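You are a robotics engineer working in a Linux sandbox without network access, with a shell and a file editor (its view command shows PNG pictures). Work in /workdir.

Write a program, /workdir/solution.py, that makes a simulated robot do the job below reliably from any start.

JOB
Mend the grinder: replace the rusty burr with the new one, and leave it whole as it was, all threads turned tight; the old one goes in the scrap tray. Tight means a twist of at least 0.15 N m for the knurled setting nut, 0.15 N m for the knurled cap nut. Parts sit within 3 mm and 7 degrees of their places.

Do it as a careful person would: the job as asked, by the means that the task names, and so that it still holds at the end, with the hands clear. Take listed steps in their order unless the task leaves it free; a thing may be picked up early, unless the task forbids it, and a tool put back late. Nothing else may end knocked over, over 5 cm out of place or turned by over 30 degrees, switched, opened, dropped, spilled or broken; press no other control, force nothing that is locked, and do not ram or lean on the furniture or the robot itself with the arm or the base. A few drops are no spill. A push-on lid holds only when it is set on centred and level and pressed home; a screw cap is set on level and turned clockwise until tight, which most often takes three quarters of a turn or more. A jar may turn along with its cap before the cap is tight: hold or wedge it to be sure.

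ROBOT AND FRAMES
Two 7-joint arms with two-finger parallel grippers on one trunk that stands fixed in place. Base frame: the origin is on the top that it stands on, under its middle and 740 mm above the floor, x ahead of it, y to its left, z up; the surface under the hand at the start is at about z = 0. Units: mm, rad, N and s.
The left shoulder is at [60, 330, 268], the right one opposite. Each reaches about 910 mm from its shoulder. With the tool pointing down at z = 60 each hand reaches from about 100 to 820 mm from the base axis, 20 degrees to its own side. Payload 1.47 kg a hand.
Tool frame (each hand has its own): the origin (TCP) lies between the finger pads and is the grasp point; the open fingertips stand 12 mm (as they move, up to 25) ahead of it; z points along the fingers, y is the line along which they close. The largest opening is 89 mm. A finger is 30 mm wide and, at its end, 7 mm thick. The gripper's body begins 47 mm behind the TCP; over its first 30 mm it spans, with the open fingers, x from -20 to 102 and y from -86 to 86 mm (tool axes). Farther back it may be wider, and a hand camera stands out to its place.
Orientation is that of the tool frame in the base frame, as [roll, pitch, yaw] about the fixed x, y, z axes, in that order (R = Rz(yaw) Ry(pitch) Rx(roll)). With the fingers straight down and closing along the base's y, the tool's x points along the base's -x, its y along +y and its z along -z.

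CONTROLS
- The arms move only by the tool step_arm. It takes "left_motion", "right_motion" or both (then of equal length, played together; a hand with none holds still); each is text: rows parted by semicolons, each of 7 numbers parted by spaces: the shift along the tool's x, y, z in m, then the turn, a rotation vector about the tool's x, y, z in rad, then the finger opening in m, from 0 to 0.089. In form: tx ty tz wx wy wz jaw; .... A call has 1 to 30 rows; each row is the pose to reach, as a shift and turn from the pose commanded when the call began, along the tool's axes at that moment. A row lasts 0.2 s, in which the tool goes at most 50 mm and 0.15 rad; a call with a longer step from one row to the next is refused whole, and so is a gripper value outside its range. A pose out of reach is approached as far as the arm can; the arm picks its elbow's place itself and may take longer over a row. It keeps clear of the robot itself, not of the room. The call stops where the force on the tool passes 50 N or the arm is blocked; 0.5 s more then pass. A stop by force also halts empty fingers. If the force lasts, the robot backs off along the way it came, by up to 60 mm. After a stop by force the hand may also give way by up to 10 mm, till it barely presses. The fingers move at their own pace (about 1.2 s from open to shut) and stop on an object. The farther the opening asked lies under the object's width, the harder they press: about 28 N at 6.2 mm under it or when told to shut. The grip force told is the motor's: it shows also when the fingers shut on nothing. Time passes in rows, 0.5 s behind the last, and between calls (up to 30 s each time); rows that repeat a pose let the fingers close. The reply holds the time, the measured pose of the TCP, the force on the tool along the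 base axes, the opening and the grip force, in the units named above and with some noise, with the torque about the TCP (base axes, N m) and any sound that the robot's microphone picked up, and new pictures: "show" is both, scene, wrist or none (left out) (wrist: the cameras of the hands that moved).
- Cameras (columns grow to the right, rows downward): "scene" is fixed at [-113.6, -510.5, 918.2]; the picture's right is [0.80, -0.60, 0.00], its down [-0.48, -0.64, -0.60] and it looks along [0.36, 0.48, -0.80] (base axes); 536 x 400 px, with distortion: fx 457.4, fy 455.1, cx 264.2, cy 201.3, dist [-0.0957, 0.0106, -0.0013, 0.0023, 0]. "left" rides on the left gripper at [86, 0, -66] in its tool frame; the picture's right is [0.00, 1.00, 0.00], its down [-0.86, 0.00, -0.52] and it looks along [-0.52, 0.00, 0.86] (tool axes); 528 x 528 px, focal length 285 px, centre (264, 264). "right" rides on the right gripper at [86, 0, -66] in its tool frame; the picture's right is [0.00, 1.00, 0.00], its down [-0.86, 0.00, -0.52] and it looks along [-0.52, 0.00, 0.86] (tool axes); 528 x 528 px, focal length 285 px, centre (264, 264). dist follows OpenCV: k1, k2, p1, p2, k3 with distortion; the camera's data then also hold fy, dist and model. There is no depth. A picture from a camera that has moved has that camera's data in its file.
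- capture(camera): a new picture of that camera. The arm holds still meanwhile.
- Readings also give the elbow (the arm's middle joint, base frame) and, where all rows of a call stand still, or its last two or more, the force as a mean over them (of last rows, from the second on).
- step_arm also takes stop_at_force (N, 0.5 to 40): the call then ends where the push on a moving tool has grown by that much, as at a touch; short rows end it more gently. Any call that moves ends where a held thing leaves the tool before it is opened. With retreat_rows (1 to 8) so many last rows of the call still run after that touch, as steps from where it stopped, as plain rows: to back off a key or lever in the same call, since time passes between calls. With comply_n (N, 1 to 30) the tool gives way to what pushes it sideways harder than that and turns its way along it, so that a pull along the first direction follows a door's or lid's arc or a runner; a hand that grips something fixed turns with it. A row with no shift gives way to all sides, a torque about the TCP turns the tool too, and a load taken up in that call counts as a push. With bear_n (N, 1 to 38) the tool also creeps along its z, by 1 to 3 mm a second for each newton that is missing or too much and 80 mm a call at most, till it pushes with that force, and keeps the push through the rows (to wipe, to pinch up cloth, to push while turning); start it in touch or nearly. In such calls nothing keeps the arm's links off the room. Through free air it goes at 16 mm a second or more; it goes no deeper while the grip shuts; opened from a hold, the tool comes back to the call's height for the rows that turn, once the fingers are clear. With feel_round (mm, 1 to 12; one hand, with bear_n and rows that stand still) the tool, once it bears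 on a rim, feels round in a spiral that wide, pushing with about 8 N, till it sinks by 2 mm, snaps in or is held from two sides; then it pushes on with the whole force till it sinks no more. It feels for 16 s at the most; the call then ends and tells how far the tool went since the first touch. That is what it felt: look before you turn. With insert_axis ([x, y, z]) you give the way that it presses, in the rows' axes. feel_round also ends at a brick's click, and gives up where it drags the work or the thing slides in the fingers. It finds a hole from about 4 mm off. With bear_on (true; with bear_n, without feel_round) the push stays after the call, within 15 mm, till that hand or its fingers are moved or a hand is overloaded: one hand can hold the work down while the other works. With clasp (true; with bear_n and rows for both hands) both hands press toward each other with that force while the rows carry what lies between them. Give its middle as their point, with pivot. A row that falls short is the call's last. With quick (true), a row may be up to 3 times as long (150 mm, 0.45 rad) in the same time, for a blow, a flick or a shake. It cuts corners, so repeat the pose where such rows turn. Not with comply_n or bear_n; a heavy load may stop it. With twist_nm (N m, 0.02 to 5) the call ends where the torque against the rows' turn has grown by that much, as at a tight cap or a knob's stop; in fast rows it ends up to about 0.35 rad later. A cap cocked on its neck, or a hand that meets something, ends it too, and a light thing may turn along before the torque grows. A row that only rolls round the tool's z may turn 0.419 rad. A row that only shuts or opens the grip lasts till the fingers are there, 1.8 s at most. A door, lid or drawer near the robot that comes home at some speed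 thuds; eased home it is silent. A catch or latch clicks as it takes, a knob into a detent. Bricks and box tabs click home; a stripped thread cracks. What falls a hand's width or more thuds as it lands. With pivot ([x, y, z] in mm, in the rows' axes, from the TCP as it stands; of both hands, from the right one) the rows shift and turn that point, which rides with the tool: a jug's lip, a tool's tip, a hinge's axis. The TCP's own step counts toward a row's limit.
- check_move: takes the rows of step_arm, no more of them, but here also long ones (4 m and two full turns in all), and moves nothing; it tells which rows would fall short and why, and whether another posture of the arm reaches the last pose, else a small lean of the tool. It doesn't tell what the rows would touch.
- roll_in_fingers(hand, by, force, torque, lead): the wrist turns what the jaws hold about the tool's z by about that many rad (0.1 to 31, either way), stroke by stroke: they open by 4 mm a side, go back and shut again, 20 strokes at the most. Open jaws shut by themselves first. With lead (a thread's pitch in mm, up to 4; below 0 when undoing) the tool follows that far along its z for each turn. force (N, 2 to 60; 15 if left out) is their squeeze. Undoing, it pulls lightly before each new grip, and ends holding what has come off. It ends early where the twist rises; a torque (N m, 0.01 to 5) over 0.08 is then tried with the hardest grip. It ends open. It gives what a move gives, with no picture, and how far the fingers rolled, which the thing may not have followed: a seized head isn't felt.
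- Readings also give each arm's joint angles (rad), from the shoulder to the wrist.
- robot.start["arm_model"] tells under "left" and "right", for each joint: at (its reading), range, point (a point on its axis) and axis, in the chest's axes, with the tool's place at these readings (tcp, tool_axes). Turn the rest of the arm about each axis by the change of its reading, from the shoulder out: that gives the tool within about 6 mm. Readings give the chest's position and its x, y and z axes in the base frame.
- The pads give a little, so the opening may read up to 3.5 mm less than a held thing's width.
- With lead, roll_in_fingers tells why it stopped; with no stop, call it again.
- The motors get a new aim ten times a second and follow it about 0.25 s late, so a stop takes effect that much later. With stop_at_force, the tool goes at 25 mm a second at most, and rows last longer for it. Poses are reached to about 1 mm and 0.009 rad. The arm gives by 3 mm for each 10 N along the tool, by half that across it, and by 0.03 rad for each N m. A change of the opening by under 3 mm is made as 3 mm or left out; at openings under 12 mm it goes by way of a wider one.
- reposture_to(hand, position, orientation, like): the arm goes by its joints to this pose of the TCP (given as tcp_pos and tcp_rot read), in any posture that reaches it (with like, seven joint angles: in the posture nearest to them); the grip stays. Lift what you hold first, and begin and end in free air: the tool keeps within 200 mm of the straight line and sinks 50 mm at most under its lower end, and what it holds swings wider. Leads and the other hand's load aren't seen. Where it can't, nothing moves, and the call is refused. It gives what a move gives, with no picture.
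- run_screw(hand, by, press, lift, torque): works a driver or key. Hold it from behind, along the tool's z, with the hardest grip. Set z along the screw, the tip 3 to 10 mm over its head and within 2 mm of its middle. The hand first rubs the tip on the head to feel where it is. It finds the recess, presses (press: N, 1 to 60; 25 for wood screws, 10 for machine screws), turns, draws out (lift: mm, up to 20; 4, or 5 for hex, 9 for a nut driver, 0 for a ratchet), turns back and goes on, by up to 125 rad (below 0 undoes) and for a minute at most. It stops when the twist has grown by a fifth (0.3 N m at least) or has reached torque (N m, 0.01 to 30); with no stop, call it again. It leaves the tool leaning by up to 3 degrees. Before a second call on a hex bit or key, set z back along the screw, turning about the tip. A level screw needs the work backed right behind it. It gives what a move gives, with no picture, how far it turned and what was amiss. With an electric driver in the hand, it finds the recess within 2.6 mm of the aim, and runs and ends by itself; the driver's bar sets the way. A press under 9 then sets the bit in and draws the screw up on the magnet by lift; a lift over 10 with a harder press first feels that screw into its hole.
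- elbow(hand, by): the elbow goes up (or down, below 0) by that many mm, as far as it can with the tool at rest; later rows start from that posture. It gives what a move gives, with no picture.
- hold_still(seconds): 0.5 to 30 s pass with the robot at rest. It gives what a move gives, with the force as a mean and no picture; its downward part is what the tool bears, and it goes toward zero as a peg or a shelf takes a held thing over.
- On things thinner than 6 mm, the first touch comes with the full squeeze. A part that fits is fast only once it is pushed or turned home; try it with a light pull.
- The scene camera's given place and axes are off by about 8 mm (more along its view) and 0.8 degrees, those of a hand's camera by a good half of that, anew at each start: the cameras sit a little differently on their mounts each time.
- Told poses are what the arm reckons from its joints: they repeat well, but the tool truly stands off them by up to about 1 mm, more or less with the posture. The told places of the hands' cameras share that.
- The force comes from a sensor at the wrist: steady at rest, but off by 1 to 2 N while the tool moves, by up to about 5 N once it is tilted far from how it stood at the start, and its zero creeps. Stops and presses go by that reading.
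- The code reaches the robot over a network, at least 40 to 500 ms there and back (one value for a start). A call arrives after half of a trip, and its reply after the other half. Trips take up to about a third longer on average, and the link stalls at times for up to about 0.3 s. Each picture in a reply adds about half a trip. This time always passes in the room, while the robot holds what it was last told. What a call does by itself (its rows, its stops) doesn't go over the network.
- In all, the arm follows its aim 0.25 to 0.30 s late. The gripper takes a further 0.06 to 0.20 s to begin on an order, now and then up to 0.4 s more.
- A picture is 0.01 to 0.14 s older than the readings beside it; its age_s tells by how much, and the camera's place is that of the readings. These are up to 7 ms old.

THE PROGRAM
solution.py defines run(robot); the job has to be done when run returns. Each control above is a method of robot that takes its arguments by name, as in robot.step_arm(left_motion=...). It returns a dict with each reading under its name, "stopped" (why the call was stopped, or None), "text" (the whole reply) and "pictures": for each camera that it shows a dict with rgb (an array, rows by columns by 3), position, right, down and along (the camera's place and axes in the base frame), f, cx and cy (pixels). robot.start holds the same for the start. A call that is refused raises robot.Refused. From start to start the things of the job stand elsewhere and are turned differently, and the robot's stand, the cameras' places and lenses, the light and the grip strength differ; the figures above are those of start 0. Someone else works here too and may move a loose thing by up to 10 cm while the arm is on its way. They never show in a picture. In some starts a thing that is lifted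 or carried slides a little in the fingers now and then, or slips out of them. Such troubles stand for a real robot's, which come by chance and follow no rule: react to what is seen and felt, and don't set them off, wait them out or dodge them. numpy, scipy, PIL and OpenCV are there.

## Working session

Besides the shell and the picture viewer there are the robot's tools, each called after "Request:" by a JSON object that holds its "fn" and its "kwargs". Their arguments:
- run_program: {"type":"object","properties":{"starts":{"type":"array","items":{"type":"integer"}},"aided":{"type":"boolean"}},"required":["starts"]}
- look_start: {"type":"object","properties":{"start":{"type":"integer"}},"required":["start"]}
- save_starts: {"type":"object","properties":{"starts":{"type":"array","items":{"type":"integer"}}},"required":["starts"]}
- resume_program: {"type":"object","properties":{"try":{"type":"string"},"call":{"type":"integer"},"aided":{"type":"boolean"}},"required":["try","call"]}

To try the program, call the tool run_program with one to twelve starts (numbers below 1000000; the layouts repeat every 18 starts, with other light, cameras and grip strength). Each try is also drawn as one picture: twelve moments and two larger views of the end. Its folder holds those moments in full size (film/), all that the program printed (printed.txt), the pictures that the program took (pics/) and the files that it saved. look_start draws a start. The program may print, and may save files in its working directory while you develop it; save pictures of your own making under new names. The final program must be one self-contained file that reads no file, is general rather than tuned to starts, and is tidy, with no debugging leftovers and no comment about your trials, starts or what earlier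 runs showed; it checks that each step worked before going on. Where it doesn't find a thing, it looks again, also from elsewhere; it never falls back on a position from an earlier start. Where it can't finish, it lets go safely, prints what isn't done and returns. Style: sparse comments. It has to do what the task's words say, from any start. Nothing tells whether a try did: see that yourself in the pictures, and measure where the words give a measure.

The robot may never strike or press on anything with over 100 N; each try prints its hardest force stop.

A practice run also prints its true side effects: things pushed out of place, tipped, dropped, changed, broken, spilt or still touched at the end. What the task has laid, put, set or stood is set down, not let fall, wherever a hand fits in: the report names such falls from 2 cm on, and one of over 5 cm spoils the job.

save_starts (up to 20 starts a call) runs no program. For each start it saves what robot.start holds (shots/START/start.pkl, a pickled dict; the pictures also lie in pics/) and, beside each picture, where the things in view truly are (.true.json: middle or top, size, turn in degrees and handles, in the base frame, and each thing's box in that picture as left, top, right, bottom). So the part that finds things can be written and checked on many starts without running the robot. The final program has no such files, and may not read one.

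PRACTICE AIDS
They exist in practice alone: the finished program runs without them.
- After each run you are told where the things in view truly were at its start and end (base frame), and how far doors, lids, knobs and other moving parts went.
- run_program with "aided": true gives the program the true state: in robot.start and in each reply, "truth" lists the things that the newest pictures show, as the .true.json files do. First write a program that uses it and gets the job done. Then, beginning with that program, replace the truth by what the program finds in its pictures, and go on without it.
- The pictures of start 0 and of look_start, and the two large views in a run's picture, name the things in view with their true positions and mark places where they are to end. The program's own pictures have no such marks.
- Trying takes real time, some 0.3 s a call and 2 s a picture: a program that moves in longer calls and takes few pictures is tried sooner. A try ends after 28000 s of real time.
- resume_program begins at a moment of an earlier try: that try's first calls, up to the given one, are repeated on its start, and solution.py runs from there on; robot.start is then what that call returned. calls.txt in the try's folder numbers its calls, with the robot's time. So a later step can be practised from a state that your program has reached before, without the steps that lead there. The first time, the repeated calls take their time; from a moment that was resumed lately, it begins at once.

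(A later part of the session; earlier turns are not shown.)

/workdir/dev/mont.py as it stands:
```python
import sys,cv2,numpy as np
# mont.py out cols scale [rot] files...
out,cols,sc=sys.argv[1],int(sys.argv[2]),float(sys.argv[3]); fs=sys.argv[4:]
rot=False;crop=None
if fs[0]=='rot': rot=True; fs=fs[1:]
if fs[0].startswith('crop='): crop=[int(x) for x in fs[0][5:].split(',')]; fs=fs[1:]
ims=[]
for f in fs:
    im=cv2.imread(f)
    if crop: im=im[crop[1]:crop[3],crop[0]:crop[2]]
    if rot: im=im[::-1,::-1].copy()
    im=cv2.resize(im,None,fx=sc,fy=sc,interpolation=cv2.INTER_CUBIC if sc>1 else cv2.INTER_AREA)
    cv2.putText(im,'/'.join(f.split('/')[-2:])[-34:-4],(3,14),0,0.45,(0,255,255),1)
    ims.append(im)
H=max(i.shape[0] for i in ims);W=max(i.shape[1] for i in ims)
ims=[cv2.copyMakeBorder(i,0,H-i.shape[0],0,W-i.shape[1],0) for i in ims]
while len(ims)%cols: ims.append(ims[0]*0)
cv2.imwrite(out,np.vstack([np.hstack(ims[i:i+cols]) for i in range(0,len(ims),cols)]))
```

```bash
cd /workdir; cat dev/shapes.py; cat dev/dims.json; cat dev/t2.py; cat dev/data.py; cat dev/lib2.py
```

```text
BOX = [square(60, 0, 8), square(55, 72, 80), tube(21, 28, 12, z=80),
       Lathe([(0, 0), (5, 0), (5, 78), (4, 78.5), (4, 100), (3, 101), (0, 101)], z=80)]
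BOX_FILL = [square(51, 0, 80)]
BURR = [Lathe([(5.8, 0), (18, 0), (11, 20), (10.5, 20.5), (10.5, 34), (5.8, 34)])]
SLEEVE = [tube(6, 9.5, 16)]
HOPPER = [Lathe([(30, 0), (33, 0), (33, 14), (50, 50), (46.5, 50), (30, 14)]),
          Block([-49, -5, 50], [49, 5, 55]), tube(6, 12, 17, z=50)]
NUT = [tube(5.5, 16, 11)]
CRANK = [tube(4.8, 11, 12), Block([10, -6, 0], [78, 6, 4]),
         Lathe([(0, 0), (6, 0), (11, 12), (12, 20), (10.5, 27), (6, 31), (0, 31)], x=73, z=4)]
CAP = [Lathe([(0, 0), (13, 0), (13, 13), (11.5, 16), (8, 18.7), (4, 19.7), (0, 20)])]
{"base": 59.7, "baseh": 9.05, "top": 55.75, "ri": 21.75, "ro": 28.55, "rc": 0.3, "rh": 13.5, "s1": 5.25, "s2": 4.3, "sz": 75.65, "tipc": 1.4, "tipz": 101.0, "bh": 6.55, "b0": 18.15, "bc": 10.9, "bz": 20.0, "bn": 10.8, "slh": 6.45, "slr": 9.5, "hr": 50.0, "hi": 46.65, "hz": 50.0, "h0": 34.5, "hk": 13.4, "hin": 28.2, "brw": 5.0, "brl": 48.7, "brh": 4.55, "hubr": 11.7, "hubh": 6.45, "nr": 16.15, "nh": 5.8, "cr": 10.85, "ch": 4.8, "aw": 6.0, "a0": 1.1, "a1": 4.2, "kx": 72.1, "kr": 12.3, "kz": 23.55, "k1": 10.65, "k1z": 31.6, "kt": 6.6, "k0": 5.5, "c1": 13.15, "c1z": 13.0, "c2": 11.5, "c3": 8.0, "c4": 3.4}exec(open('dev/data.py').read())
import json
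D=dict(base=60,baseh=8,top=55,ri=21,ro=29,rc=1.2,rh=12,s1=4.8,s2=4,sz=77,tipc=0.8,tipz=101,
 bh=5.8,b0=18,bc=11.5,bz=20,bn=10.5,slh=6,slr=9.5,hr=50,hi=46.5,hz=50,h0=33,hk=14,hin=30,brw=5,brl=49,brh=5,hubr=12,hubh=6,nr=16,nh=5.5,
 cr=11,ch=4.8,aw=6,a0=2,a1=6,kx=73,kr=12,kz=24,k1=10.5,k1z=31,kt=6,k0=7,c1=13,c1z=13,c2=11.5,c3=8,c4=4)
if os.path.exists('dev/dims.json'): D.update(json.load(open('dev/dims.json')))
def build(D):
    g=type('o',(),D); S={}
    S['BOX']=[square(g.base,0,g.baseh),square(g.top,72,80),Lathe([(g.ri,0),(g.ro,0),(g.ro,g.rh-g.rc),(g.ro-g.rc,g.rh),(g.ri,g.rh)],z=80),
       Lathe([(0,0),(g.s1,0),(g.s1,g.sz),(g.s2,g.sz+0.8),(g.s2,g.tipz-g.tipc),(g.s2-g.tipc,g.tipz),(0,g.tipz)],z=80)]
    S['BURR']=[Lathe([(g.bh,0),(g.b0,0),(g.bc,g.bz),(g.bn,g.bz+0.1),(g.bn,34),(g.bh,34)])]
    S['SLEEVE']=[tube(g.slh,g.slr,16)]
    S['HOPPER']=[Lathe([(g.hin,0),(g.h0,0),(g.h0,g.hk),(g.hr,g.hz),(g.hi,g.hz),(g.hin,g.hk)]),Block([-g.brl,-g.brw,g.hz],[g.brl,g.brw,g.hz+g.brh]),tube(g.hubh,g.hubr,17,z=50)]
    S['NUT']=[tube(g.nh,g.nr,11)]
    S['CRANK']=[tube(g.ch,g.cr,12),Block([10,-g.aw,g.a0],[g.kx+5,g.aw,g.a1]),Lathe([(0,g.a1),(g.k0,g.a1),(g.kr,g.kz),(g.k1,g.k1z),(g.kt,35),(0,35)],x=g.kx)]
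    S['CAP']=[Lathe([(0,0),(g.c1,0),(g.c1,g.c1z),(g.c2,16),(g.c3,18.7),(g.c4,19.7),(0,20)])]
    return S
Z=dict(BURR=80,SLEEVE=114,HOPPER=80,NUT=147,CRANK=158,CAP=170); ALL=list(Z)
def model(S,k):
    if isinstance(k,str): return S[k]
    return S['BOX']+[s.raised(Z[n]) for n in ALL[:k] for s in S[n]]
def strength(v,m,pose,hid):
    _,px,n=v.edges(m,pose,1.5,hid)
    ok=v.sample(v.open,px)>0; px,n=px[ok],n[ok]
    L=np.stack([px-0.5*n,px+0.5*n],1).astype(np.float32)
    t=cv2.remap(v.tone,L[...,0],L[...,1],cv2.INTER_CUBIC)**2
    return np.sqrt(np.linalg.norm(t[:,0]-t[:,1],axis=1)).mean()*(1 if hid else 0.4)
groups=[]
fs=[('003_start0/far0',6),('003_start0/far2',6),('004_start0/a0',6),('004_start0/a1',6),('005_start0/a3',4),('006_start0/s_hopper',3),('006_start0/s_sleeve',2),('006_start0/s_burr2',1),('006_start0/s_nut',4),('007_start0/on_hopper',2),('006_start0/h_burr',0)]
groups.append(([load('runs/%s.pkl'%f) for f,_ in fs],[k for _,k in fs],upright([170,-125,0],np.radians(-117))))
for s in (17,5,13):
    V=[load(f) for f in sorted(glob.glob('runs/008_start%d/*_r_cal.pkl'%s))][-3:]; t=V[0].T['hand grinder']
    groups.append((V,[6]*3,upright(at(t['centre'],0),np.radians(t['yaw']))))
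loose=[(0,'006_start0/p_crank','CRANK',[369.3,-20,0],-88),(0,'005_start0/a5','CAP',[301,-20,0],0),(0,'006_start0/p_setting','NUT',[300,50,0],0),(0,'006_start0/p_hopper','HOPPER',[160,60,0],-90),(0,'006_start0/p_sleeve','SLEEVE',[369,99,0],0),
 (0,'006_start0/h_sleeve','SLEEVE',[170,-126,191],0),(0,'006_start0/h_burr','BURR',[170,-124,189],0),(0,'006_start0/h_nut','NUT',[170,-125,194],0),(0,'006_start0/h_hopper','HOPPER',[169,-125,199],-117),(0,'005_start0/a3','CAP',[170,-125,204],0),
 (1,'008_start17/11_r_burr_near','BURR',[215,-428,6],0),(2,'008_start5/11_r_burr_near','BURR',[265,-178,6],0),(3,'008_start13/11_r_burr_near','BURR',[215,-178,6],0),(1,'008_start17/12_r_held','BURR',[215,-428,41],0),(3,'008_start13/12_r_held','BURR',[215,-178,41],0)]
for rnd in range(2):
    S=build(D); items=[]; mos=[]
    for V,K,g in groups:
        mo,g,x=calib(V,[model(S,k) for k in K],g,BOX_FILL); mos.append(mo); items+=[(v,k,g,BOX_FILL) for v,k in zip(V,K)]
        print(x*[1,1,1,57,57,57],g.p,round(np.degrees(g.yaw),1))
    for gi,f,k,p,yaw in loose:
        v=load('runs/%s.pkl'%f,mos[gi]); P=upright(p,np.radians(yaw)); sh=disc_of_shifts(4,0.5); P=Pose(P.p+sh[v.scan(S[k],P,sh,spacing=1.5).argmax()],P.R)
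        P=refine([v],S[k],P,[3,3,0.01 if p[2]<10 else 0.2,0,0,0.05]); items.append((v,k,P,()))
        if rnd: print(k,P.p-p,round(v.score(S[k],P),2),end=';')
    for key in D:
        a,b=build(D),build({**D,key:D[key]+0.5})
        sig=lambda L:[s.outline.tobytes()+s.foot.tobytes() if isinstance(s,Lathe) else s.low.tobytes()+s.high.tobytes() for s in L]
        part=[n for n in a if sig(a[n])!=sig(b[n])][0]
        use=[it for it in items if it[1]==part or (not isinstance(it[1],str) and (part=='BOX' or it[1]>ALL.index(part)))]
        if part!='BOX': use=[it for it in use if isinstance(it[1],str) or it[1]<=ALL.index(part)+2 or 'far' in it[0].name or part=='HOPPER']
        use=use[::2] if len(use)>14 else use
        ds=np.array([-1.2,-.6,-.3,0,.3,.6,1.2])*(1 if rnd==0 else 0.5); sc=[]
        for d in ds:
            Sx=build({**D,key:D[key]+d}); sc.append(sum(strength(v,model(Sx,k),P,h) for v,k,P,h in use))
        if D[key]+ds[np.argmax(sc)]>0.1: D[key]=round(D[key]+ds[np.argmax(sc)],2)
    print(); print({k:float(x) for k,x in D.items()})
json.dump(D,open('dev/dims.json','w'))
S=build(D)
sheet([overlay(v,[(S[k],P)],4,170) for v,k,P,_ in items if isinstance(k,str)],5,'v/a.png')
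sheet([overlay(items[i][0],[(model(S,items[i][1]),items[i][2],BOX_FILL)],3,400) for i in (1,7)],2,'v/b.png')
import pickle,glob,os,sys
exec(open('dev/geo.py').read()); exec(open('dev/shapes.py').read())
np.set_printoptions(suppress=True,precision=2,linewidth=200)
def campose(p):
    R=np.c_[p['right'],p['down'],p['along']]; u,_,v=np.linalg.svd(R); return Pose(np.array(p['position'],float),u@v)
NOM=Pose(np.array([86.5,0,-66.2]),np.c_[[0,1,0],[-0.8558,0,-0.5173],[-0.5173,0,0.8558]])
def load(f,mount=NOM):
    d=pickle.load(open(f,'rb')); p=d['pic']
    if 'rgb' not in p: p['rgb']=cv2.imread(f[:-4]+'.png')[...,::-1]
    if 'last' in d: op=d['last']['left_opening']; T={t['name']:t for t in d['truth'] or []}
    else: op=d['open']; T=d['truth']
    v=View(p,campose(p)@NOM.inverse(),mount,op); v.T=T; v.name=f; v.d=d; return v
def stack(*names):
    Z=dict(BURR=80,SLEEVE=114,HOPPER=80,NUT=147,CRANK=158,CAP=170)
    return BOX+[s.raised(Z[n]) for n in names for s in globals()[n]]
def overlay(v,items,sc=3,half=None,gain=None):
    g=gain or 170/np.percentile(v.rgb,80)
    im=cv2.resize(np.clip(255*(v.rgb[...,::-1]*g/255)**0.7,0,255).astype(np.uint8),None,fx=sc,fy=sc,interpolation=cv2.INTER_CUBIC)
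    m=cv2.resize(v.open,None,fx=sc,fy=sc,interpolation=cv2.INTER_NEAREST); im[cv2.morphologyEx(m,cv2.MORPH_GRADIENT,np.ones((2,2)))>0]=(255,0,255)
    P=[]
    for it in items:
        _,px,_=v.edges(it[0],it[1],1.5,it[2] if len(it)>2 else ()); P.append(px)
        for q in px: cv2.circle(im,tuple(int(x) for x in (q+0.5)*sc),1,(0,255,0),-1)
    if half:
        P=np.vstack(P); c=((P.min(0)+P.max(0))/2*sc).astype(int); im=cv2.getRectSubPix(im,(2*half,2*half),(float(c[0]),float(c[1])))
    return im
def sheet(ims,cols,out):
    while len(ims)%cols: ims=ims+[ims[0]*0]
    cv2.imwrite(out,np.vstack([np.hstack(ims[i:i+cols]) for i in range(0,len(ims),cols)]))
def calib(views,models,pose,hid=(),iters=(3,2,1.5,1.5)):
    S=np.array([5,5,5,.012,.012,.012]); F=np.array([10,10,0.3,0,0,.1]); x=np.zeros(12)
    poses=[]
    for v,m in zip(views,models):
        sh=np.vstack([disc_of_shifts(12,1)+[0,0,z] for z in(-6,-3,0,3,6)]); s=v.scan(m,pose,sh,hidden_by=hid)
        poses.append(refine([v],m,Pose(pose.p+sh[s.argmax()],pose.R),[5,5,5,.01,.01,.03],hidden_by=hid))
    for it,reach in enumerate(iters):
        M=[v.match(m,p,reach,hid) for v,m,p in zip(views,models,poses)]
        def res(x):
            mo=NOM.nudged(x[:6]*S); g=pose.nudged(x[6:]*F)
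            if it==0: return np.concatenate([x]+[m[3]*((v.project(g.place(m[0]),v.tool@mo)-m[1])*m[2]).sum(1) for v,m in zip(views,M)])
            return np.concatenate([x]+[misfit(v,m,g,v.tool@mo) for v,m in zip(views,M)])
        x=least_squares(res,x,method='lm').x
        mo=NOM.nudged(x[:6]*S); g=pose.nudged(x[6:]*F)
        for v in views: v.set_mount(mo)
        poses=[g]*len(views)
    return mo,g,x[:6]*S
import numpy as np, cv2, pickle, math
from scipy.spatial.transform import Rotation as Rot
np.set_printoptions(suppress=True,precision=2,linewidth=200)
def rpy(v): return Rot.from_euler('xyz', v).as_matrix()
def Rz(a): return Rot.from_rotvec([0,0,a]).as_matrix()
def Ry(a): return Rot.from_rotvec([0,a,0]).as_matrix()
def wrap(a): return (a+math.pi)%(2*math.pi)-math.pi
DOWN=np.diag([-1.,1,-1])
def down(yaw=0,pitch=0): return Rz(yaw)@Ry(pitch)@DOWN
def yawof(R): return math.atan2(-R[0,1],R[1,1])
TRUE={}
class Hand:
    n=0
    def __init__(s,robot,name):
        s.r=robot;s.name=name;s.side=1 if name=='left' else -1
        s.sh=np.array([60,330.*s.side]); s.read(robot.start); s.p,s.R=s.pos,s.rot; s.jaw=89
    def read(s,r):
        g=lambda k:r[s.name+'_'+k]
        s.pos=np.array(g('tcp_pos'));s.rot=rpy(g('tcp_rot'));s.q=np.array(g('joint angles'));s.open=g('opening');s.F=np.array(r.get(s.name+'_mean force',g('ft_force')));s.T=g('torque');s.t=r['clock']
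    def bearing(s,p): return math.atan2(p[1]-s.sh[1],p[0]-s.sh[0])
    def natural(s,p): return s.bearing(p)+math.pi
    def twist(s,p,R): return wrap(yawof(R)-s.natural(p))
    def go(s,p=None,yaw=None,pitch=0,jaw=None,step=48,hold=0,**kw):
        p=s.p if p is None else np.array(p,float)
        y0=yawof(s.R); t0=s.side*s.q[6]; t0+=wrap(s.twist(s.p,s.R)-t0)
        dy=0 if yaw is None else wrap(yaw-s.natural(p))-t0+wrap(s.bearing(p)-s.bearing(s.p))
        if jaw is not None: s.jaw=jaw
        if abs(dy)>1.0:
            n=int(abs(dy)/0.41)+1
            s.send([(np.zeros(3),[0,0,-dy*k/n]) for k in range(1,n+1)]); s.R=s.R@Rz(-dy); y0+=dy; dy=0
        R=down(y0+dy,pitch)
        d=s.R.T@(p-s.p); w=Rot.from_matrix(s.R.T@R).as_rotvec()
        n=max(1,int(np.ceil(max(np.linalg.norm(d)/step,np.linalg.norm(w)/0.14))))
        p0=s.p
        r=s.send([(d*min(1,k/n),w*min(1,k/n)) for k in range(1,n+1+hold)],**kw)
        e=s.pos-p
        print(s.name[0],np.round(p,1),'tw %.2f'%s.twist(p,R),'err',e,'ang %.3f'%Rot.from_matrix(R.T@s.rot).magnitude(),'q',s.q,'F',s.F,'o',s.open,(r['stopped'] or '')[:90],s.t)
        if r['stopped'] or np.linalg.norm(e)>4: s.p,s.R=s.pos,s.rot
        else: s.p=p+0.25*e; s.R=R@Rot.from_rotvec(0.25*Rot.from_matrix(R.T@s.rot).as_rotvec()).as_matrix()
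        return r
    def send(s,rows,**kw):
        t=';'.join(' '.join('%.5f'%x for x in [*(np.array(d)/1000),*w,s.jaw/1000]) for d,w in rows)
        r=s.r.step_arm(**{s.name+'_motion':t},**kw); s.read(r); return r
    def shot(s,name):
        r=s.r.capture(camera=s.name); p=r['pictures'][s.name]; Hand.n+=1
        for t in r.get('truth') or []: TRUE[t['name']]=t
        name='%02d_%s_%s'%(Hand.n,s.name[0],name)
        pickle.dump({'pic':{k:v for k,v in p.items() if k!='rgb'},'truth':dict(TRUE),'pos':s.pos,'rot':s.rot,'open':s.open,'hand':s.name},open(name+'.pkl','wb'))
        cv2.imwrite(name+'.png',p['rgb'][...,::-1]); return p
```

```bash
cd /workdir; cat dev/lib1.py; ls runs/008_start17 runs/006_start0 runs/007_start0; cat solution.py | tail -40; ls v | head -50
```

```text
import numpy as np, cv2, pickle, math
from scipy.spatial.transform import Rotation as Rot
np.set_printoptions(suppress=True,precision=2,linewidth=200)
def rpy(v): return Rot.from_euler('xyz', v).as_matrix()
def Rz(a): return Rot.from_rotvec([0,0,a]).as_matrix()
def Ry(a): return Rot.from_rotvec([0,a,0]).as_matrix()
DOWN=np.diag([-1.,1,-1])
def down(yaw=0,pitch=0): return Rz(yaw)@Ry(pitch)@DOWN
def yawof(R): return math.atan2(-R[0,1],R[1,1])
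CAM=np.array([86.,0,-66])
def tip(o): return 12.5+math.sqrt(55**2-(35.465-(88.8-o)/2)**2)-42.04
KNOWN=['stopped','text','clock','chest position','chest axes','truth','pictures']+[h+k for h in('left_','right_') for k in ['tcp_pos','tcp_rot','ft_force','torque','opening','grip_force','joint angles','elbow']]
class B:
    def __init__(s,robot):
        s.r=robot; s.last=robot.start; s.jaw={h:min(89,robot.start[h+'_opening']) for h in('left','right')}; s.n=0
        for h in s.jaw:
            if robot.start[h+'_grip_force']>5: s.jaw[h]=0
        s.c={h:(s.pos(h),s.rot(h)) for h in s.jaw}
    def upd(s,d,h=None,tag=''):
        s.last={**s.last,**d}; s.n+=1; r=d
        if h:
            extra={k:v for k,v in d.items() if k not in KNOWN and 'joints allow' not in k and 'mean force' not in k and 'stopped' not in k}
            print('#%d'%s.n,tag,h[0],r[h+'_tcp_pos'],'yaw %.2f'%yawof(s.rot(h)),'F',r.get(h+'_mean force',r[h+'_ft_force']),'T',r[h+'_torque'],'o',r[h+'_opening'],r[h+'_grip_force'],'q7',r[h+'_joint angles'][6],(r['stopped'] or '').replace('the force on the tool changed by as much as was asked','touch').replace("; the commanded pose now lies on the row's line, as far along as the tool got",'')[:200],extra or '','t',r['clock'])
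        return d
    def pos(s,h): return np.array(s.last[h+'_tcp_pos'],float)
    def rot(s,h): return rpy(s.last[h+'_tcp_rot'])
    def sync(s,h): s.c[h]=(s.pos(h),s.rot(h))
    def move(s,h,p=None,R=None,jaw=None,step=40,astep=0.13,hold=0,dz=0,**kw):
        p0,R0=s.c[h]
        p=(p0 if p is None else np.array(p,float))+[0,0,dz]; R=R0 if R is None else R
        if jaw is not None: s.jaw[h]=jaw
        d=R0.T@(p-p0); w=Rot.from_matrix(R0.T@R).as_rotvec()
        n=max(1,int(np.ceil(max(np.linalg.norm(d)/step,np.linalg.norm(w)/astep))))
        if n+hold>30:
            s.move(h,(p0+p)/2,R0@Rot.from_rotvec(w/2).as_matrix(),step=step,astep=astep)
            return s.move(h,p,R,step=step,astep=astep,hold=hold,**kw)
        rows=[list(d*min(1,k/n)/1000)+list(w*min(1,k/n))+[s.jaw[h]/1000] for k in range(1,n+1+hold)]
        t=';'.join(' '.join('%.5f'%x for x in r) for r in rows)
        r=s.upd(s.r.step_arm(**{h+'_motion':t},**kw),h,'mv%s'%np.round(p,1))
        m,M=s.pos(h),s.rot(h)
        if 'bear_n' in kw or 'comply_n' in kw or 'twist_nm' in kw: s.sync(h)
        elif r['stopped'] and np.linalg.norm(d)>0:
            u=(p-p0)/np.linalg.norm(p-p0); s.c[h]=(p0+u*np.dot(m-p0,u),R)
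        elif np.linalg.norm(m-p)>4: s.sync(h)
        elif np.linalg.norm(r[h+'_ft_force'])<1.5:
            s.c[h]=(p+0.25*(m-p),R@Rot.from_rotvec(0.25*Rot.from_matrix(R.T@M).as_rotvec()).as_matrix())
        else: s.c[h]=(p,R)
        return r
    def roll(s,h,**kw):
        r=s.upd(s.r.roll_in_fingers(hand=h,**kw),h,'roll%s'%kw); s.sync(h)
        s.jaw[h]=0 if r[h+'_grip_force']>3 else r[h+'_opening']
        return r
    def still(s,h,t=0.5): return s.upd(s.r.hold_still(seconds=t),h,'still')
    def shot(s,h,name,show=()):
        r=s.r.capture(camera=h); p=r['pictures'][h]; s.n+=1
        pickle.dump({'pic':p,'truth':r.get('truth'),'last':{k:v for k,v in s.last.items() if k not in('pictures',)}},open(name+'.pkl','wb'))
        cv2.imwrite(name+'.png',p['rgb'][...,::-1])
        s.T={t['name']:t for t in (r.get('truth') or [])}
        for k in show:
            for n,t in s.T.items():
                if k in n and 'drawer' not in n: print('    TRUE',name,n,t['centre'],t['yaw'],t['tilt'],t['foot_top_z'])
        return p

    def rows(s,h,rows,tag='rows',**kw):
        # rows: (dz up, yaw, jaw)
        p0,R0=s.c[h]
        t=';'.join('0 0 %.5f 0 0 %.4f %.4f'%(-z/1000,-a,j/1000) for z,a,j in rows)
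        r=s.upd(s.r.step_arm(**{h+'_motion':t},**kw),h,tag)
        z,a,j=rows[-1]; s.jaw[h]=j
        s.c[h]=(p0-R0[:,2]*z,R0@Rz(-a))
        if r['stopped'] or 'bear_n' in kw: s.sync(h)
        return r
    def q7(s,h): return s.last[h+'_joint angles'][6]*(1 if h=='left' else -1)
    def spin(s,h,a,dz=0,jaw=None,pre=(),hold=0,rate=0.41,**kw):
        n=max(1,int(np.ceil(abs(a)/rate))); j=s.jaw[h] if jaw is None else jaw
        rows=list(pre); z0=rows[-1][0] if rows else 0
        rows+=[(z0+dz*min(1,k/n),a*min(1,k/n),j) for k in range(1,n+1+hold)]
        return s.rows(h,rows,'spin %.2f'%a,**kw)
    def undo(s,h,w,n=14,name=None):
        s.spin(h,-2.8-s.q7(h))
        for i in range(n):
            a=5.6
            r=s.spin(h,a,dz=1.25*a/6.283+1.0,jaw=0,pre=[(0,0,0)],hold=3)
            if name: s.shot(h,'%s%d'%(name,i),[name])
            if r[h+'_mean force'][2]>-1.0:
                r=s.rows(h,[(1.5,0,0)]*4,'pull')
                if r[h+'_mean force'][2]>-1.0: return True
                s.rows(h,[(-1.5,0,0)])
            s.spin(h,-a,jaw=w+8,pre=[(-1,0,0),(-1,0,w+8)])

    def lift(s,h,z):
        s.move(h,jaw=0,hold=2); p=s.c[h][0]
        s.move(h,[p[0],p[1],z],step=5,stop_at_force=6); s.still(h)
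    def park(s,h,xy,R,z,w,name):
        s.move(h,[*xy,s.c[h][0][2]],R)
        s.move(h,[*xy,z+8]); s.move(h,[*xy,z-8],step=2,stop_at_force=2)
        s.move(h,jaw=w+12); s.move(h,dz=45); s.shot(h,'p_'+name,[name]); s.move(h,[*xy,250])
runs/006_start0:
calls.txt
film
film.png
h_burr.pkl
h_burr.png
h_crank.pkl
h_crank.png
h_hopper.pkl
h_hopper.png
h_hopper0.pkl
h_hopper0.png
h_nut.pkl
h_nut.png
h_sleeve.pkl
h_sleeve.png
p_crank.pkl
p_crank.png
p_hopper.pkl
p_hopper.png
p_setting.pkl
p_setting.png
p_sleeve.pkl
p_sleeve.png
pics
printed.txt
s_burr.pkl
s_burr.png
s_burr2.pkl
s_burr2.png
s_hopper.pkl
s_hopper.png
s_nut.pkl
s_nut.png
s_sleeve.pkl
s_sleeve.png
setting0.pkl
setting0.png
setting1.pkl
setting1.png
setting2.pkl
setting2.png
setting3.pkl
setting3.png
setting4.pkl
setting4.png
setting5.pkl
setting5.png
setting6.pkl
setting6.png
solution.py

runs/007_start0:
burr_in.pkl
burr_in.png
calls.txt
film
film.png
n0.pkl
n0.png
n1.pkl
n1.png
n2.pkl
n2.png
n3.pkl
n3.png
n4.pkl
n4.png
n5.pkl
n5.png
n6.pkl
n6.png
n_end.pkl
n_end.png
on_hopper.pkl
on_hopper.png
on_nut.pkl
on_nut.png
on_rusty_1.pkl
on_rusty_1.png
on_rusty_2.pkl
on_rusty_2.png
on_sleeve.pkl
on_sleeve.png
pics
printed.txt
solution.py

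runs/008_start17:
01_l_survey.pkl
01_l_survey.png
02_r_survey.pkl
02_r_survey.png
03_l_cal.pkl
03_l_cal.png
04_l_cal.pkl
04_l_cal.png
05_l_cal.pkl
05_l_cal.png
06_l_cal.pkl
06_l_cal.png
07_r_cal.pkl
07_r_cal.png
08_r_cal.pkl
08_r_cal.png
09_r_cal.pkl
09_r_cal.png
10_r_burr_far.pkl
10_r_burr_far.png
11_r_burr_near.pkl
11_r_burr_near.png
12_r_held.pkl
12_r_held.png
13_r_held.pkl
13_r_held.png
14_r_held.pkl
14_r_held.png
15_r_held.pkl
15_r_held.png
16_r_held.pkl
16_r_held.png
17_r_burr_near.pkl
17_r_burr_near.png
18_r_held.pkl
18_r_held.png
19_r_held.pkl
19_r_held.png
20_r_held.pkl
20_r_held.png
21_r_held.pkl
21_r_held.png
22_r_held.pkl
22_r_held.png
23_r_end.pkl
23_r_end.png
calls.txt
film
film.png
pics
printed.txt
solution.py
        else: s.p=p+0.25*e; s.R=R@Rot.from_rotvec(0.25*Rot.from_matrix(R.T@s.rot).as_rotvec()).as_matrix()
        return r
    def send(s,rows,**kw):
        t=';'.join(' '.join('%.5f'%x for x in [*(np.array(d)/1000),*w,s.jaw/1000]) for d,w in rows)
        r=s.r.step_arm(**{s.name+'_motion':t},**kw); s.read(r); return r
    def shot(s,name):
        r=s.r.capture(camera=s.name); p=r['pictures'][s.name]; Hand.n+=1
        for t in r.get('truth') or []: TRUE[t['name']]=t
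        name='%02d_%s_%s'%(Hand.n,s.name[0],name)
        pickle.dump({'pic':{k:v for k,v in p.items() if k!='rgb'},'truth':dict(TRUE),'pos':s.pos,'rot':s.rot,'open':s.open,'hand':s.name},open(name+'.pkl','wb'))
        cv2.imwrite(name+'.png',p['rgb'][...,::-1]); return p
def run(robot):
    L,R=Hand(robot,'left'),Hand(robot,'right')
    for h in sorted((L,R),key=lambda h:abs(h.pos[1])):
        h.go([330,h.side*230,350],yaw=math.pi)
    for h in (L,R): h.shot('survey')
    C=lambda n:np.array(TRUE[n]['centre'][:2]+[0.])
    G=C('hand grinder')
    M,O=sorted((L,R),key=lambda h:-np.linalg.norm(G[:2]-h.sh))
    O.go([330,O.side*400,350])
    for tw,z in ((0,300),(1.9,250),(0,225),(-1.9,225)):
        M.go(G+[0,0,z],M.natural(G)+tw); M.shot('cal')
    M.go([330,M.side*330,330],math.pi)
    for tw,z in ((0,300),(1.57,250),(-1.57,225)):
        O.go(G+[0,0,z],O.natural(G)+tw); O.shot('cal')
    if O is L: L.go([330,330,330],math.pi)
    B=C('new burr')
    R.go(B+[0,0,230],R.natural(B),jaw=45); R.shot('burr_far')
    for k in range(2):
        B=C('new burr')
        R.go(B+[0,0,100],R.natural(B)+0.8*k,jaw=45); R.shot('burr_near')
        t=TRUE['new burr']; print('   TRUE',t['centre'],t['tilt'])
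        if t['tilt']>5: break
        B=C('new burr')
        R.go(B+[0,0,75]); R.go(B+[0,0,t['foot_top_z'][1]+15],step=5,stop_at_force=5); R.go(jaw=0)
        for p in (B+[0,0,90],B+[0,0,240],G+[0,0,240],B+[0,0,240],B+[0,0,66]):
            R.go(p); R.shot('held'); t=TRUE['new burr']; print('   INHAND',R.rot.T@(t['centre']-R.pos),t['tilt'],t['yaw'],R.open)
            if R.open<5: return
        R.go(B+[0,0,45],step=3,stop_at_force=2); R.go(jaw=45)
    R.go(B+[0,0,100]); R.shot('end')
a.png
b.png
scenes0.png
scenes1.png
```

```bash
cd /workdir; python3 dev/mont.py v/s.png 4 0.9 runs/008_start17/0[12]*.png runs/008_start5/0[12]*.png runs/008_start11/0[12]*.png runs/008_start16/0[12]*.png runs/008_start13/0[12]*.png runs/008_start8/0[12]*.png
```

```text
(no output)
```

View /workdir/v/s.png

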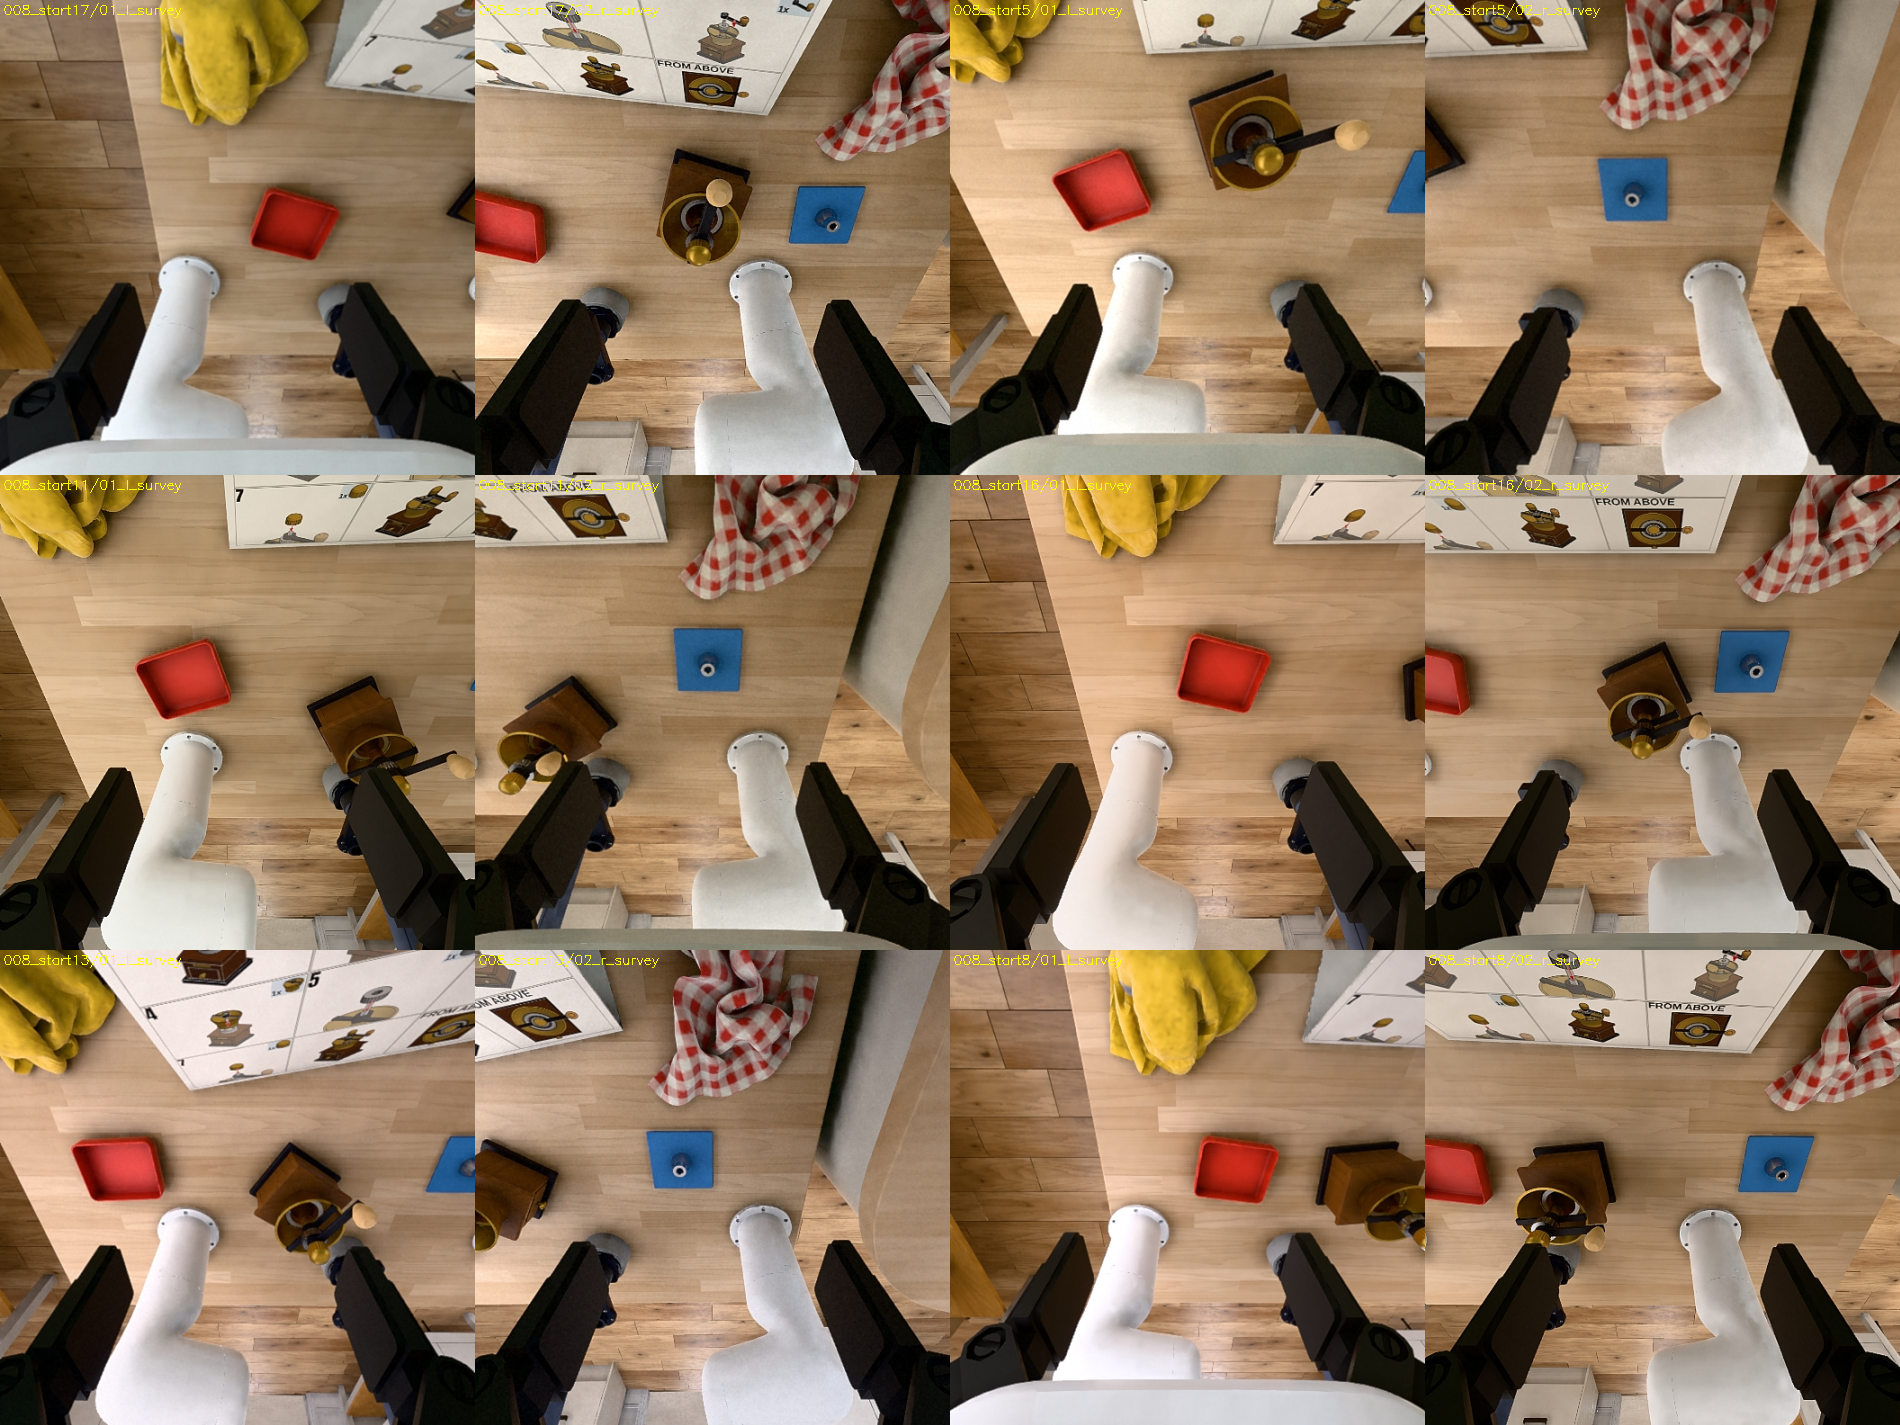

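```bash
cd /workdir; python3 dev/mont.py v/s.png 4 0.9 runs/006_start0/h_*.png runs/006_start0/p_*.png runs/006_start0/s_burr2.png runs/006_start0/s_hopper.png; cat runs/007_start0/printed.txt | cut -c1-220 | tail -75
```

```text
#1 mv[ 172.5 -125.   240. ] l [172.2, -126.1, 240.4] yaw 1.10 F [0.3, -0.2, -0.9] T [0.01, 0.06, 0.01] o 20.8 27.8 q7 -0.71   t 298.3
#2 mv[ 172.5 -125.   136. ] l [172.4, -125.1, 234.4] yaw 1.10 F [0.1, -0.1, -0.9] T [0.03, 0.08, 0.0] o 20.8 27.8 q7 -0.71 stopped in row 3 (left hand): touch  t 299.7
    TRUE on_rusty_2 rusty burr [172.0, -125.0, 196.0] -116.0 1 [179.0, 213.0]
#4 mv[ 172.4 -125.3  240.4] l [172.2, -125.3, 240.5] yaw 1.10 F [0.2, -0.3, -0.7] T [0.03, 0.03, 0.0] o 20.8 27.8 q7 -0.712   t 301.0
#5 mv[ 172.5 -125.   240. ] l [172.2, -125.4, 240.3] yaw 1.10 F [0.1, -0.3, -0.8] T [0.02, 0.01, 0.0] o 20.8 28.0 q7 -0.712   t 302.0
#6 mv[ 170.  -123.5  240. ] l [169.9, -123.6, 239.5] yaw 1.10 F [0.0, -0.5, -0.5] T [0.07, 0.0, 0.0] o 20.8 27.5 q7 -0.712   t 303.1
#7 mv[ 170.  -123.5  136. ] l [170.0, -124.6, 136.4] yaw 1.10 F [0.3, -0.9, -0.6] T [0.03, 0.0, 0.0] o 20.8 27.7 q7 -0.63   t 309.1
    TRUE on_rusty_1 rusty burr [170.0, -125.0, 98.0] -116.0 1 [80.0, 115.0]
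#9 mv[ 170.  -123.8  136.1] l [170.0, -124.6, 136.1] yaw 1.10 F [0.35, -0.66, -0.21] T [0.04, 0.06, 0.0] o 35.2 0.0 q7 -0.63   t 311.2
#10 mv[ 170. -125.  230.] l [169.5, -124.6, 229.9] yaw 1.10 F [0.3, -0.2, -0.2] T [0.01, 0.04, 0.01] o 35.2 0.1 q7 -0.71   t 312.6
    TRUE burr_in rusty burr [170.0, -124.0, 97.0] -116.0 0 [80.0, 114.0]
#12 mv[369.3  99.3 250. ] l [369.6, 98.4, 249.3] yaw 1.56 F [0.0, -0.6, 0.0] T [0.08, -0.01, 0.0] o 32.0 0.0 q7 -0.993   t 316.1
#13 mv[369.3  99.3  37. ] l [370.0, 99.3, 35.9] yaw 1.56 F [0.2, -0.3, 0.1] T [0.04, 0.02, 0.0] o 32.0 0.0 q7 -0.908   t 318.9
#14 mv[369.3  99.3  27. ] l [369.7, 99.9, 26.7] yaw 1.56 F [0.1, -0.2, -0.1] T [0.0, 0.02, 0.01] o 32.0 0.1 q7 -0.895   t 319.9
#15 mv[369.4  99.4  26.9] l [369.2, 98.8, 26.5] yaw 1.56 F [0.28, -0.27, 0.28] T [0.04, 0.05, 0.01] o 18.8 27.8 q7 -0.894   t 321.4
#16 mv[369.3  99.3 250. ] l [369.0, 99.5, 249.6] yaw 1.56 F [0.3, -0.3, -0.3] T [0.03, 0.04, 0.0] o 18.8 28.2 q7 -0.998   t 323.4
#17 mv[ 170. -125.  215.] l [170.4, -125.9, 214.5] yaw 1.10 F [0.1, -0.2, 0.1] T [0.03, 0.02, 0.0] o 18.8 28.0 q7 -0.7   t 325.9
#18 mv[ 170. -125.  138.] l [171.0, -125.5, 140.7] yaw 1.10 F [0.5, -0.5, 1.1] T [0.06, 0.08, 0.01] o 18.8 27.9 q7 -0.634 stopped in row 20 (left hand): touch  t 330.9
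    TRUE on_sleeve spacer sleeve [171.0, -126.0, 122.0] -116.0 0 [114.0, 130.0]
#20 mv[ 170.  -125.   140.7] l [171.0, -125.5, 140.6] yaw 1.10 F [0.18, -0.42, 0.47] T [0.04, 0.04, 0.01] o 32.0 0.1 q7 -0.632   t 332.6
#21 mv[ 170. -125.  230.] l [170.7, -124.8, 230.4] yaw 1.10 F [0.5, 0.1, 0.1] T [-0.03, 0.08, 0.01] o 32.0 0.1 q7 -0.71   t 334.0
#22 mv[160.  60. 280.] l [159.6, 59.4, 280.3] yaw 1.58 F [0.3, -0.3, 0.4] T [0.05, 0.04, 0.01] o 38.0 0.1 q7 -0.627   t 335.9
#23 mv[160.  60.  86.] l [160.0, 59.8, 85.8] yaw 1.57 F [0.2, -0.3, 0.5] T [0.03, 0.04, 0.0] o 38.0 0.1 q7 -0.616   t 337.8
#24 mv[160.  60.  76.] l [160.0, 60.4, 75.7] yaw 1.57 F [0.3, -0.4, 0.2] T [0.05, 0.04, 0.01] o 38.0 0.1 q7 -0.613   t 338.8
#25 mv[160.   60.1  75.9] l [160.0, 60.3, 75.8] yaw 1.57 F [0.12, -0.33, 0.17] T [0.02, 0.05, 0.01] o 0.0 22.6 q7 -0.613   t 340.4
#26 mv[160.  60. 280.] l [160.3, 59.6, 280.0] yaw 1.57 F [0.3, -0.3, 0.2] T [0.03, 0.05, 0.0] o 0.0 22.6 q7 -0.625   t 342.5
#27 mv[ 170. -125.  280.] l [169.7, -126.0, 278.7] yaw 1.10 F [0.6, -0.2, 0.2] T [0.02, 0.1, 0.0] o 0.0 22.9 q7 -0.719   t 344.5
#28 mv[ 170.  -125.1  215.8] l [170.0, -125.3, 215.6] yaw 1.10 F [0.2, -0.5, 0.4] T [0.06, 0.03, 0.0] o 0.0 22.6 q7 -0.695   t 348.4
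#29 mv[ 170. -125.  152.] l [170.2, -125.7, 205.4] yaw 1.09 F [0.6, -0.5, 0.7] T [0.05, 0.06, 0.01] o 0.0 23.1 q7 -0.696 stopped in row 5 (left hand): touch  t 350.1
    TRUE on_hopper brass hopper [129.0, 115.0, 34.0] -102.0 0 [0.0, 67.0]
#31 mv[ 170.  -125.1  205.4] l [170.2, -125.5, 205.4] yaw 1.09 F [0.21, -0.39, 0.2] T [0.02, 0.06, 0.01] o 38.0 0.0 q7 -0.696   t 352.3
#32 mv[ 170. -125.  230.] l [170.0, -124.7, 229.4] yaw 1.10 F [0.2, -0.1, 0.2] T [0.01, 0.02, 0.0] o 38.0 0.0 q7 -0.712   t 353.3
#33 mv[300.  50. 230.] l [300.3, 50.7, 231.0] yaw 1.57 F [0.2, -0.2, 0.0] T [0.03, 0.01, 0.0] o 46.0 0.0 q7 -0.824   t 355.3
#34 mv[300.  50.  36.] l [299.6, 49.1, 36.6] yaw 1.57 F [0.0, -0.3, 0.2] T [0.04, -0.01, -0.01] o 46.0 0.1 q7 -0.663   t 357.1
#35 mv[300.  50.  26.] l [299.8, 49.2, 26.4] yaw 1.57 F [0.0, 0.0, 0.0] T [-0.01, -0.01, 0.0] o 46.0 0.0 q7 -0.637   t 358.1
#36 mv[300.   49.8  26.1] l [299.7, 49.3, 26.3] yaw 1.57 F [0.2, -0.12, 0.21] T [-0.02, 0.0, 0.0] o 31.6 28.0 q7 -0.637   t 359.6
#37 mv[300.  50. 230.] l [299.4, 50.6, 229.7] yaw 1.57 F [0.2, -0.4, -0.5] T [0.05, 0.03, 0.0] o 31.6 27.6 q7 -0.826   t 361.7
#38 mv[ 170. -125.  230.] l [169.6, -125.1, 229.3] yaw 1.57 F [-0.3, 0.0, -0.2] T [-0.02, -0.04, 0.0] o 31.6 28.5 q7 -0.241   t 363.7
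#39 spin 3.04 l [170.3, -125.0, 230.0] yaw -1.68 F [-0.1, -0.2, -0.2] T [0.02, 0.0, 0.0] o 31.6 27.4 q7 2.798   t 366.1
#40 mv[ 170. -125.  212.] l [169.4, -125.0, 211.9] yaw -1.67 F [0.3, -0.2, -0.6] T [0.02, 0.03, 0.0] o 31.6 27.5 q7 2.819   t 367.2
#41 mv[ 170. -125.  170.] l [170.4, -124.7, 182.2] yaw -1.67 F [0.2, -0.3, 0.7] T [0.05, 0.04, 0.01] o 31.6 27.8 q7 2.841 stopped in row 10 (left hand): touch  t 369.9
    TRUE on_nut knurled setting nut [170.0, -125.0, 162.0] -28.0 0 [156.0, 167.0]
#43 spin -5.60 l [170.0, -124.9, 180.9] yaw -0.98 F [-0.91, -0.02, 3.04] T [0.05, 0.09, 0.03] o 31.6 28.3 q7 -2.738   t 374.8
    TRUE n0 knurled setting nut [170.0, -125.0, 160.0] 12.0 0 [155.0, 166.0]
#45 spin 5.60 l [171.0, -124.8, 180.5] yaw -1.67 F [0.1, -0.2, 0.1] T [0.03, 0.01, 0.0] o 39.6 0.0 q7 2.836   t 379.3
#46 spin -5.60 l [170.2, -124.8, 178.9] yaw -0.99 F [-0.19, -0.84, 0.18] T [0.09, -0.01, -0.01] o 31.2 27.5 q7 -2.742   t 384.5
    TRUE n1 knurled setting nut [170.0, -125.0, 159.0] 51.0 0 [153.0, 164.0]
#48 spin 5.60 l [170.7, -124.7, 178.7] yaw -1.67 F [-0.2, -0.6, 0.0] T [0.07, -0.04, 0.0] o 40.4 0.1 q7 2.836   t 388.8
#49 spin -5.60 l [170.0, -124.8, 177.7] yaw -0.99 F [-2.32, 1.49, 1.14] T [0.03, 0.14, 0.03] o 32.0 27.6 q7 -2.735   t 394.8
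    TRUE n2 knurled setting nut [170.0, -125.0, 158.0] 90.0 0 [152.0, 163.0]
#51 spin 5.60 l [170.8, -125.0, 177.0] yaw -1.66 F [0.1, -0.5, -0.2] T [0.06, 0.01, 0.01] o 40.0 0.0 q7 2.845   t 399.1
#52 spin -5.60 l [170.2, -124.8, 175.9] yaw -0.99 F [-0.01, -0.35, 0.19] T [0.03, 0.01, -0.01] o 31.6 28.3 q7 -2.735   t 405.2
    TRUE n3 knurled setting nut [170.0, -125.0, 156.0] 129.0 0 [151.0, 162.0]
#54 spin 5.60 l [170.0, -124.9, 176.0] yaw -1.67 F [0.0, -0.1, 0.0] T [0.01, 0.0, 0.0] o 40.0 0.1 q7 2.841   t 409.6
#55 spin -5.60 l [170.3, -125.0, 174.7] yaw -0.98 F [0.21, 0.1, 0.08] T [0.02, 0.04, 0.01] o 30.8 27.7 q7 -2.716   t 414.8
    TRUE n4 knurled setting nut [170.0, -125.0, 155.0] 168.0 0 [149.0, 160.0]
#57 spin 5.60 l [170.2, -125.0, 174.8] yaw -1.67 F [0.4, -0.1, -0.2] T [0.01, 0.05, 0.01] o 40.4 0.1 q7 2.843   t 419.3
#58 spin -5.60 l [170.1, -125.1, 173.3] yaw -0.99 F [0.25, 0.33, -0.05] T [-0.02, 0.01, -0.01] o 31.6 27.7 q7 -2.731   t 424.0
    TRUE n5 knurled setting nut [170.0, -125.0, 154.0] -153.0 0 [148.0, 159.0]
#60 spin 5.60 l [170.6, -124.8, 173.3] yaw -1.67 F [0.3, -0.3, -0.1] T [0.03, 0.05, 0.01] o 40.0 0.2 q7 2.843   t 428.4
#61 spin -5.60 l [170.8, -124.8, 172.3] yaw 0.54 F [0.3, 0.6, 0.6] T [0.0, 0.04, -0.12] o 30.8 27.5 q7 -1.213 stopped in row 13 (left hand): the torque grew by the amount asked; the commanded pose is now the measured one
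    TRUE n6 knurled setting nut [170.0, -125.0, 153.0] -14.0 0 [147.0, 158.0]
    TRUE n6 hand grinder [170.0, -125.0, 91.0] -117.0 0 [0.0, 181.0]
    TRUE n6 brass hopper [129.0, 115.0, 34.0] -102.0 0 [0.0, 67.0]
#63 spin -0.10 l [170.9, -124.9, 172.3] yaw 0.45 F [-0.01, -0.23, 0.0] T [-0.02, 0.04, 0.16] o 30.8 28.4 q7 -1.302   t 434.3
#64 spin -0.10 l [170.9, -124.9, 172.2] yaw 0.35 F [0.14, -0.48, 0.24] T [0.03, 0.05, 0.18] o 30.8 27.7 q7 -1.403   t 436.1
#65 spin -0.10 l [171.1, -124.9, 172.2] yaw 0.26 F [0.35, -0.03, -0.07] T [-0.02, 0.07, 0.31] o 30.8 27.9 q7 -1.497   t 437.9
    TRUE n_end knurled setting nut [170.0, -125.0, 153.0] -30.0 0 [147.0, 158.0]
    TRUE n_end hand grinder [170.0, -125.0, 91.0] -117.0 0 [0.0, 181.0]
    TRUE n_end brass hopper [129.0, 115.0, 34.0] -102.0 0 [0.0, 67.0]
```

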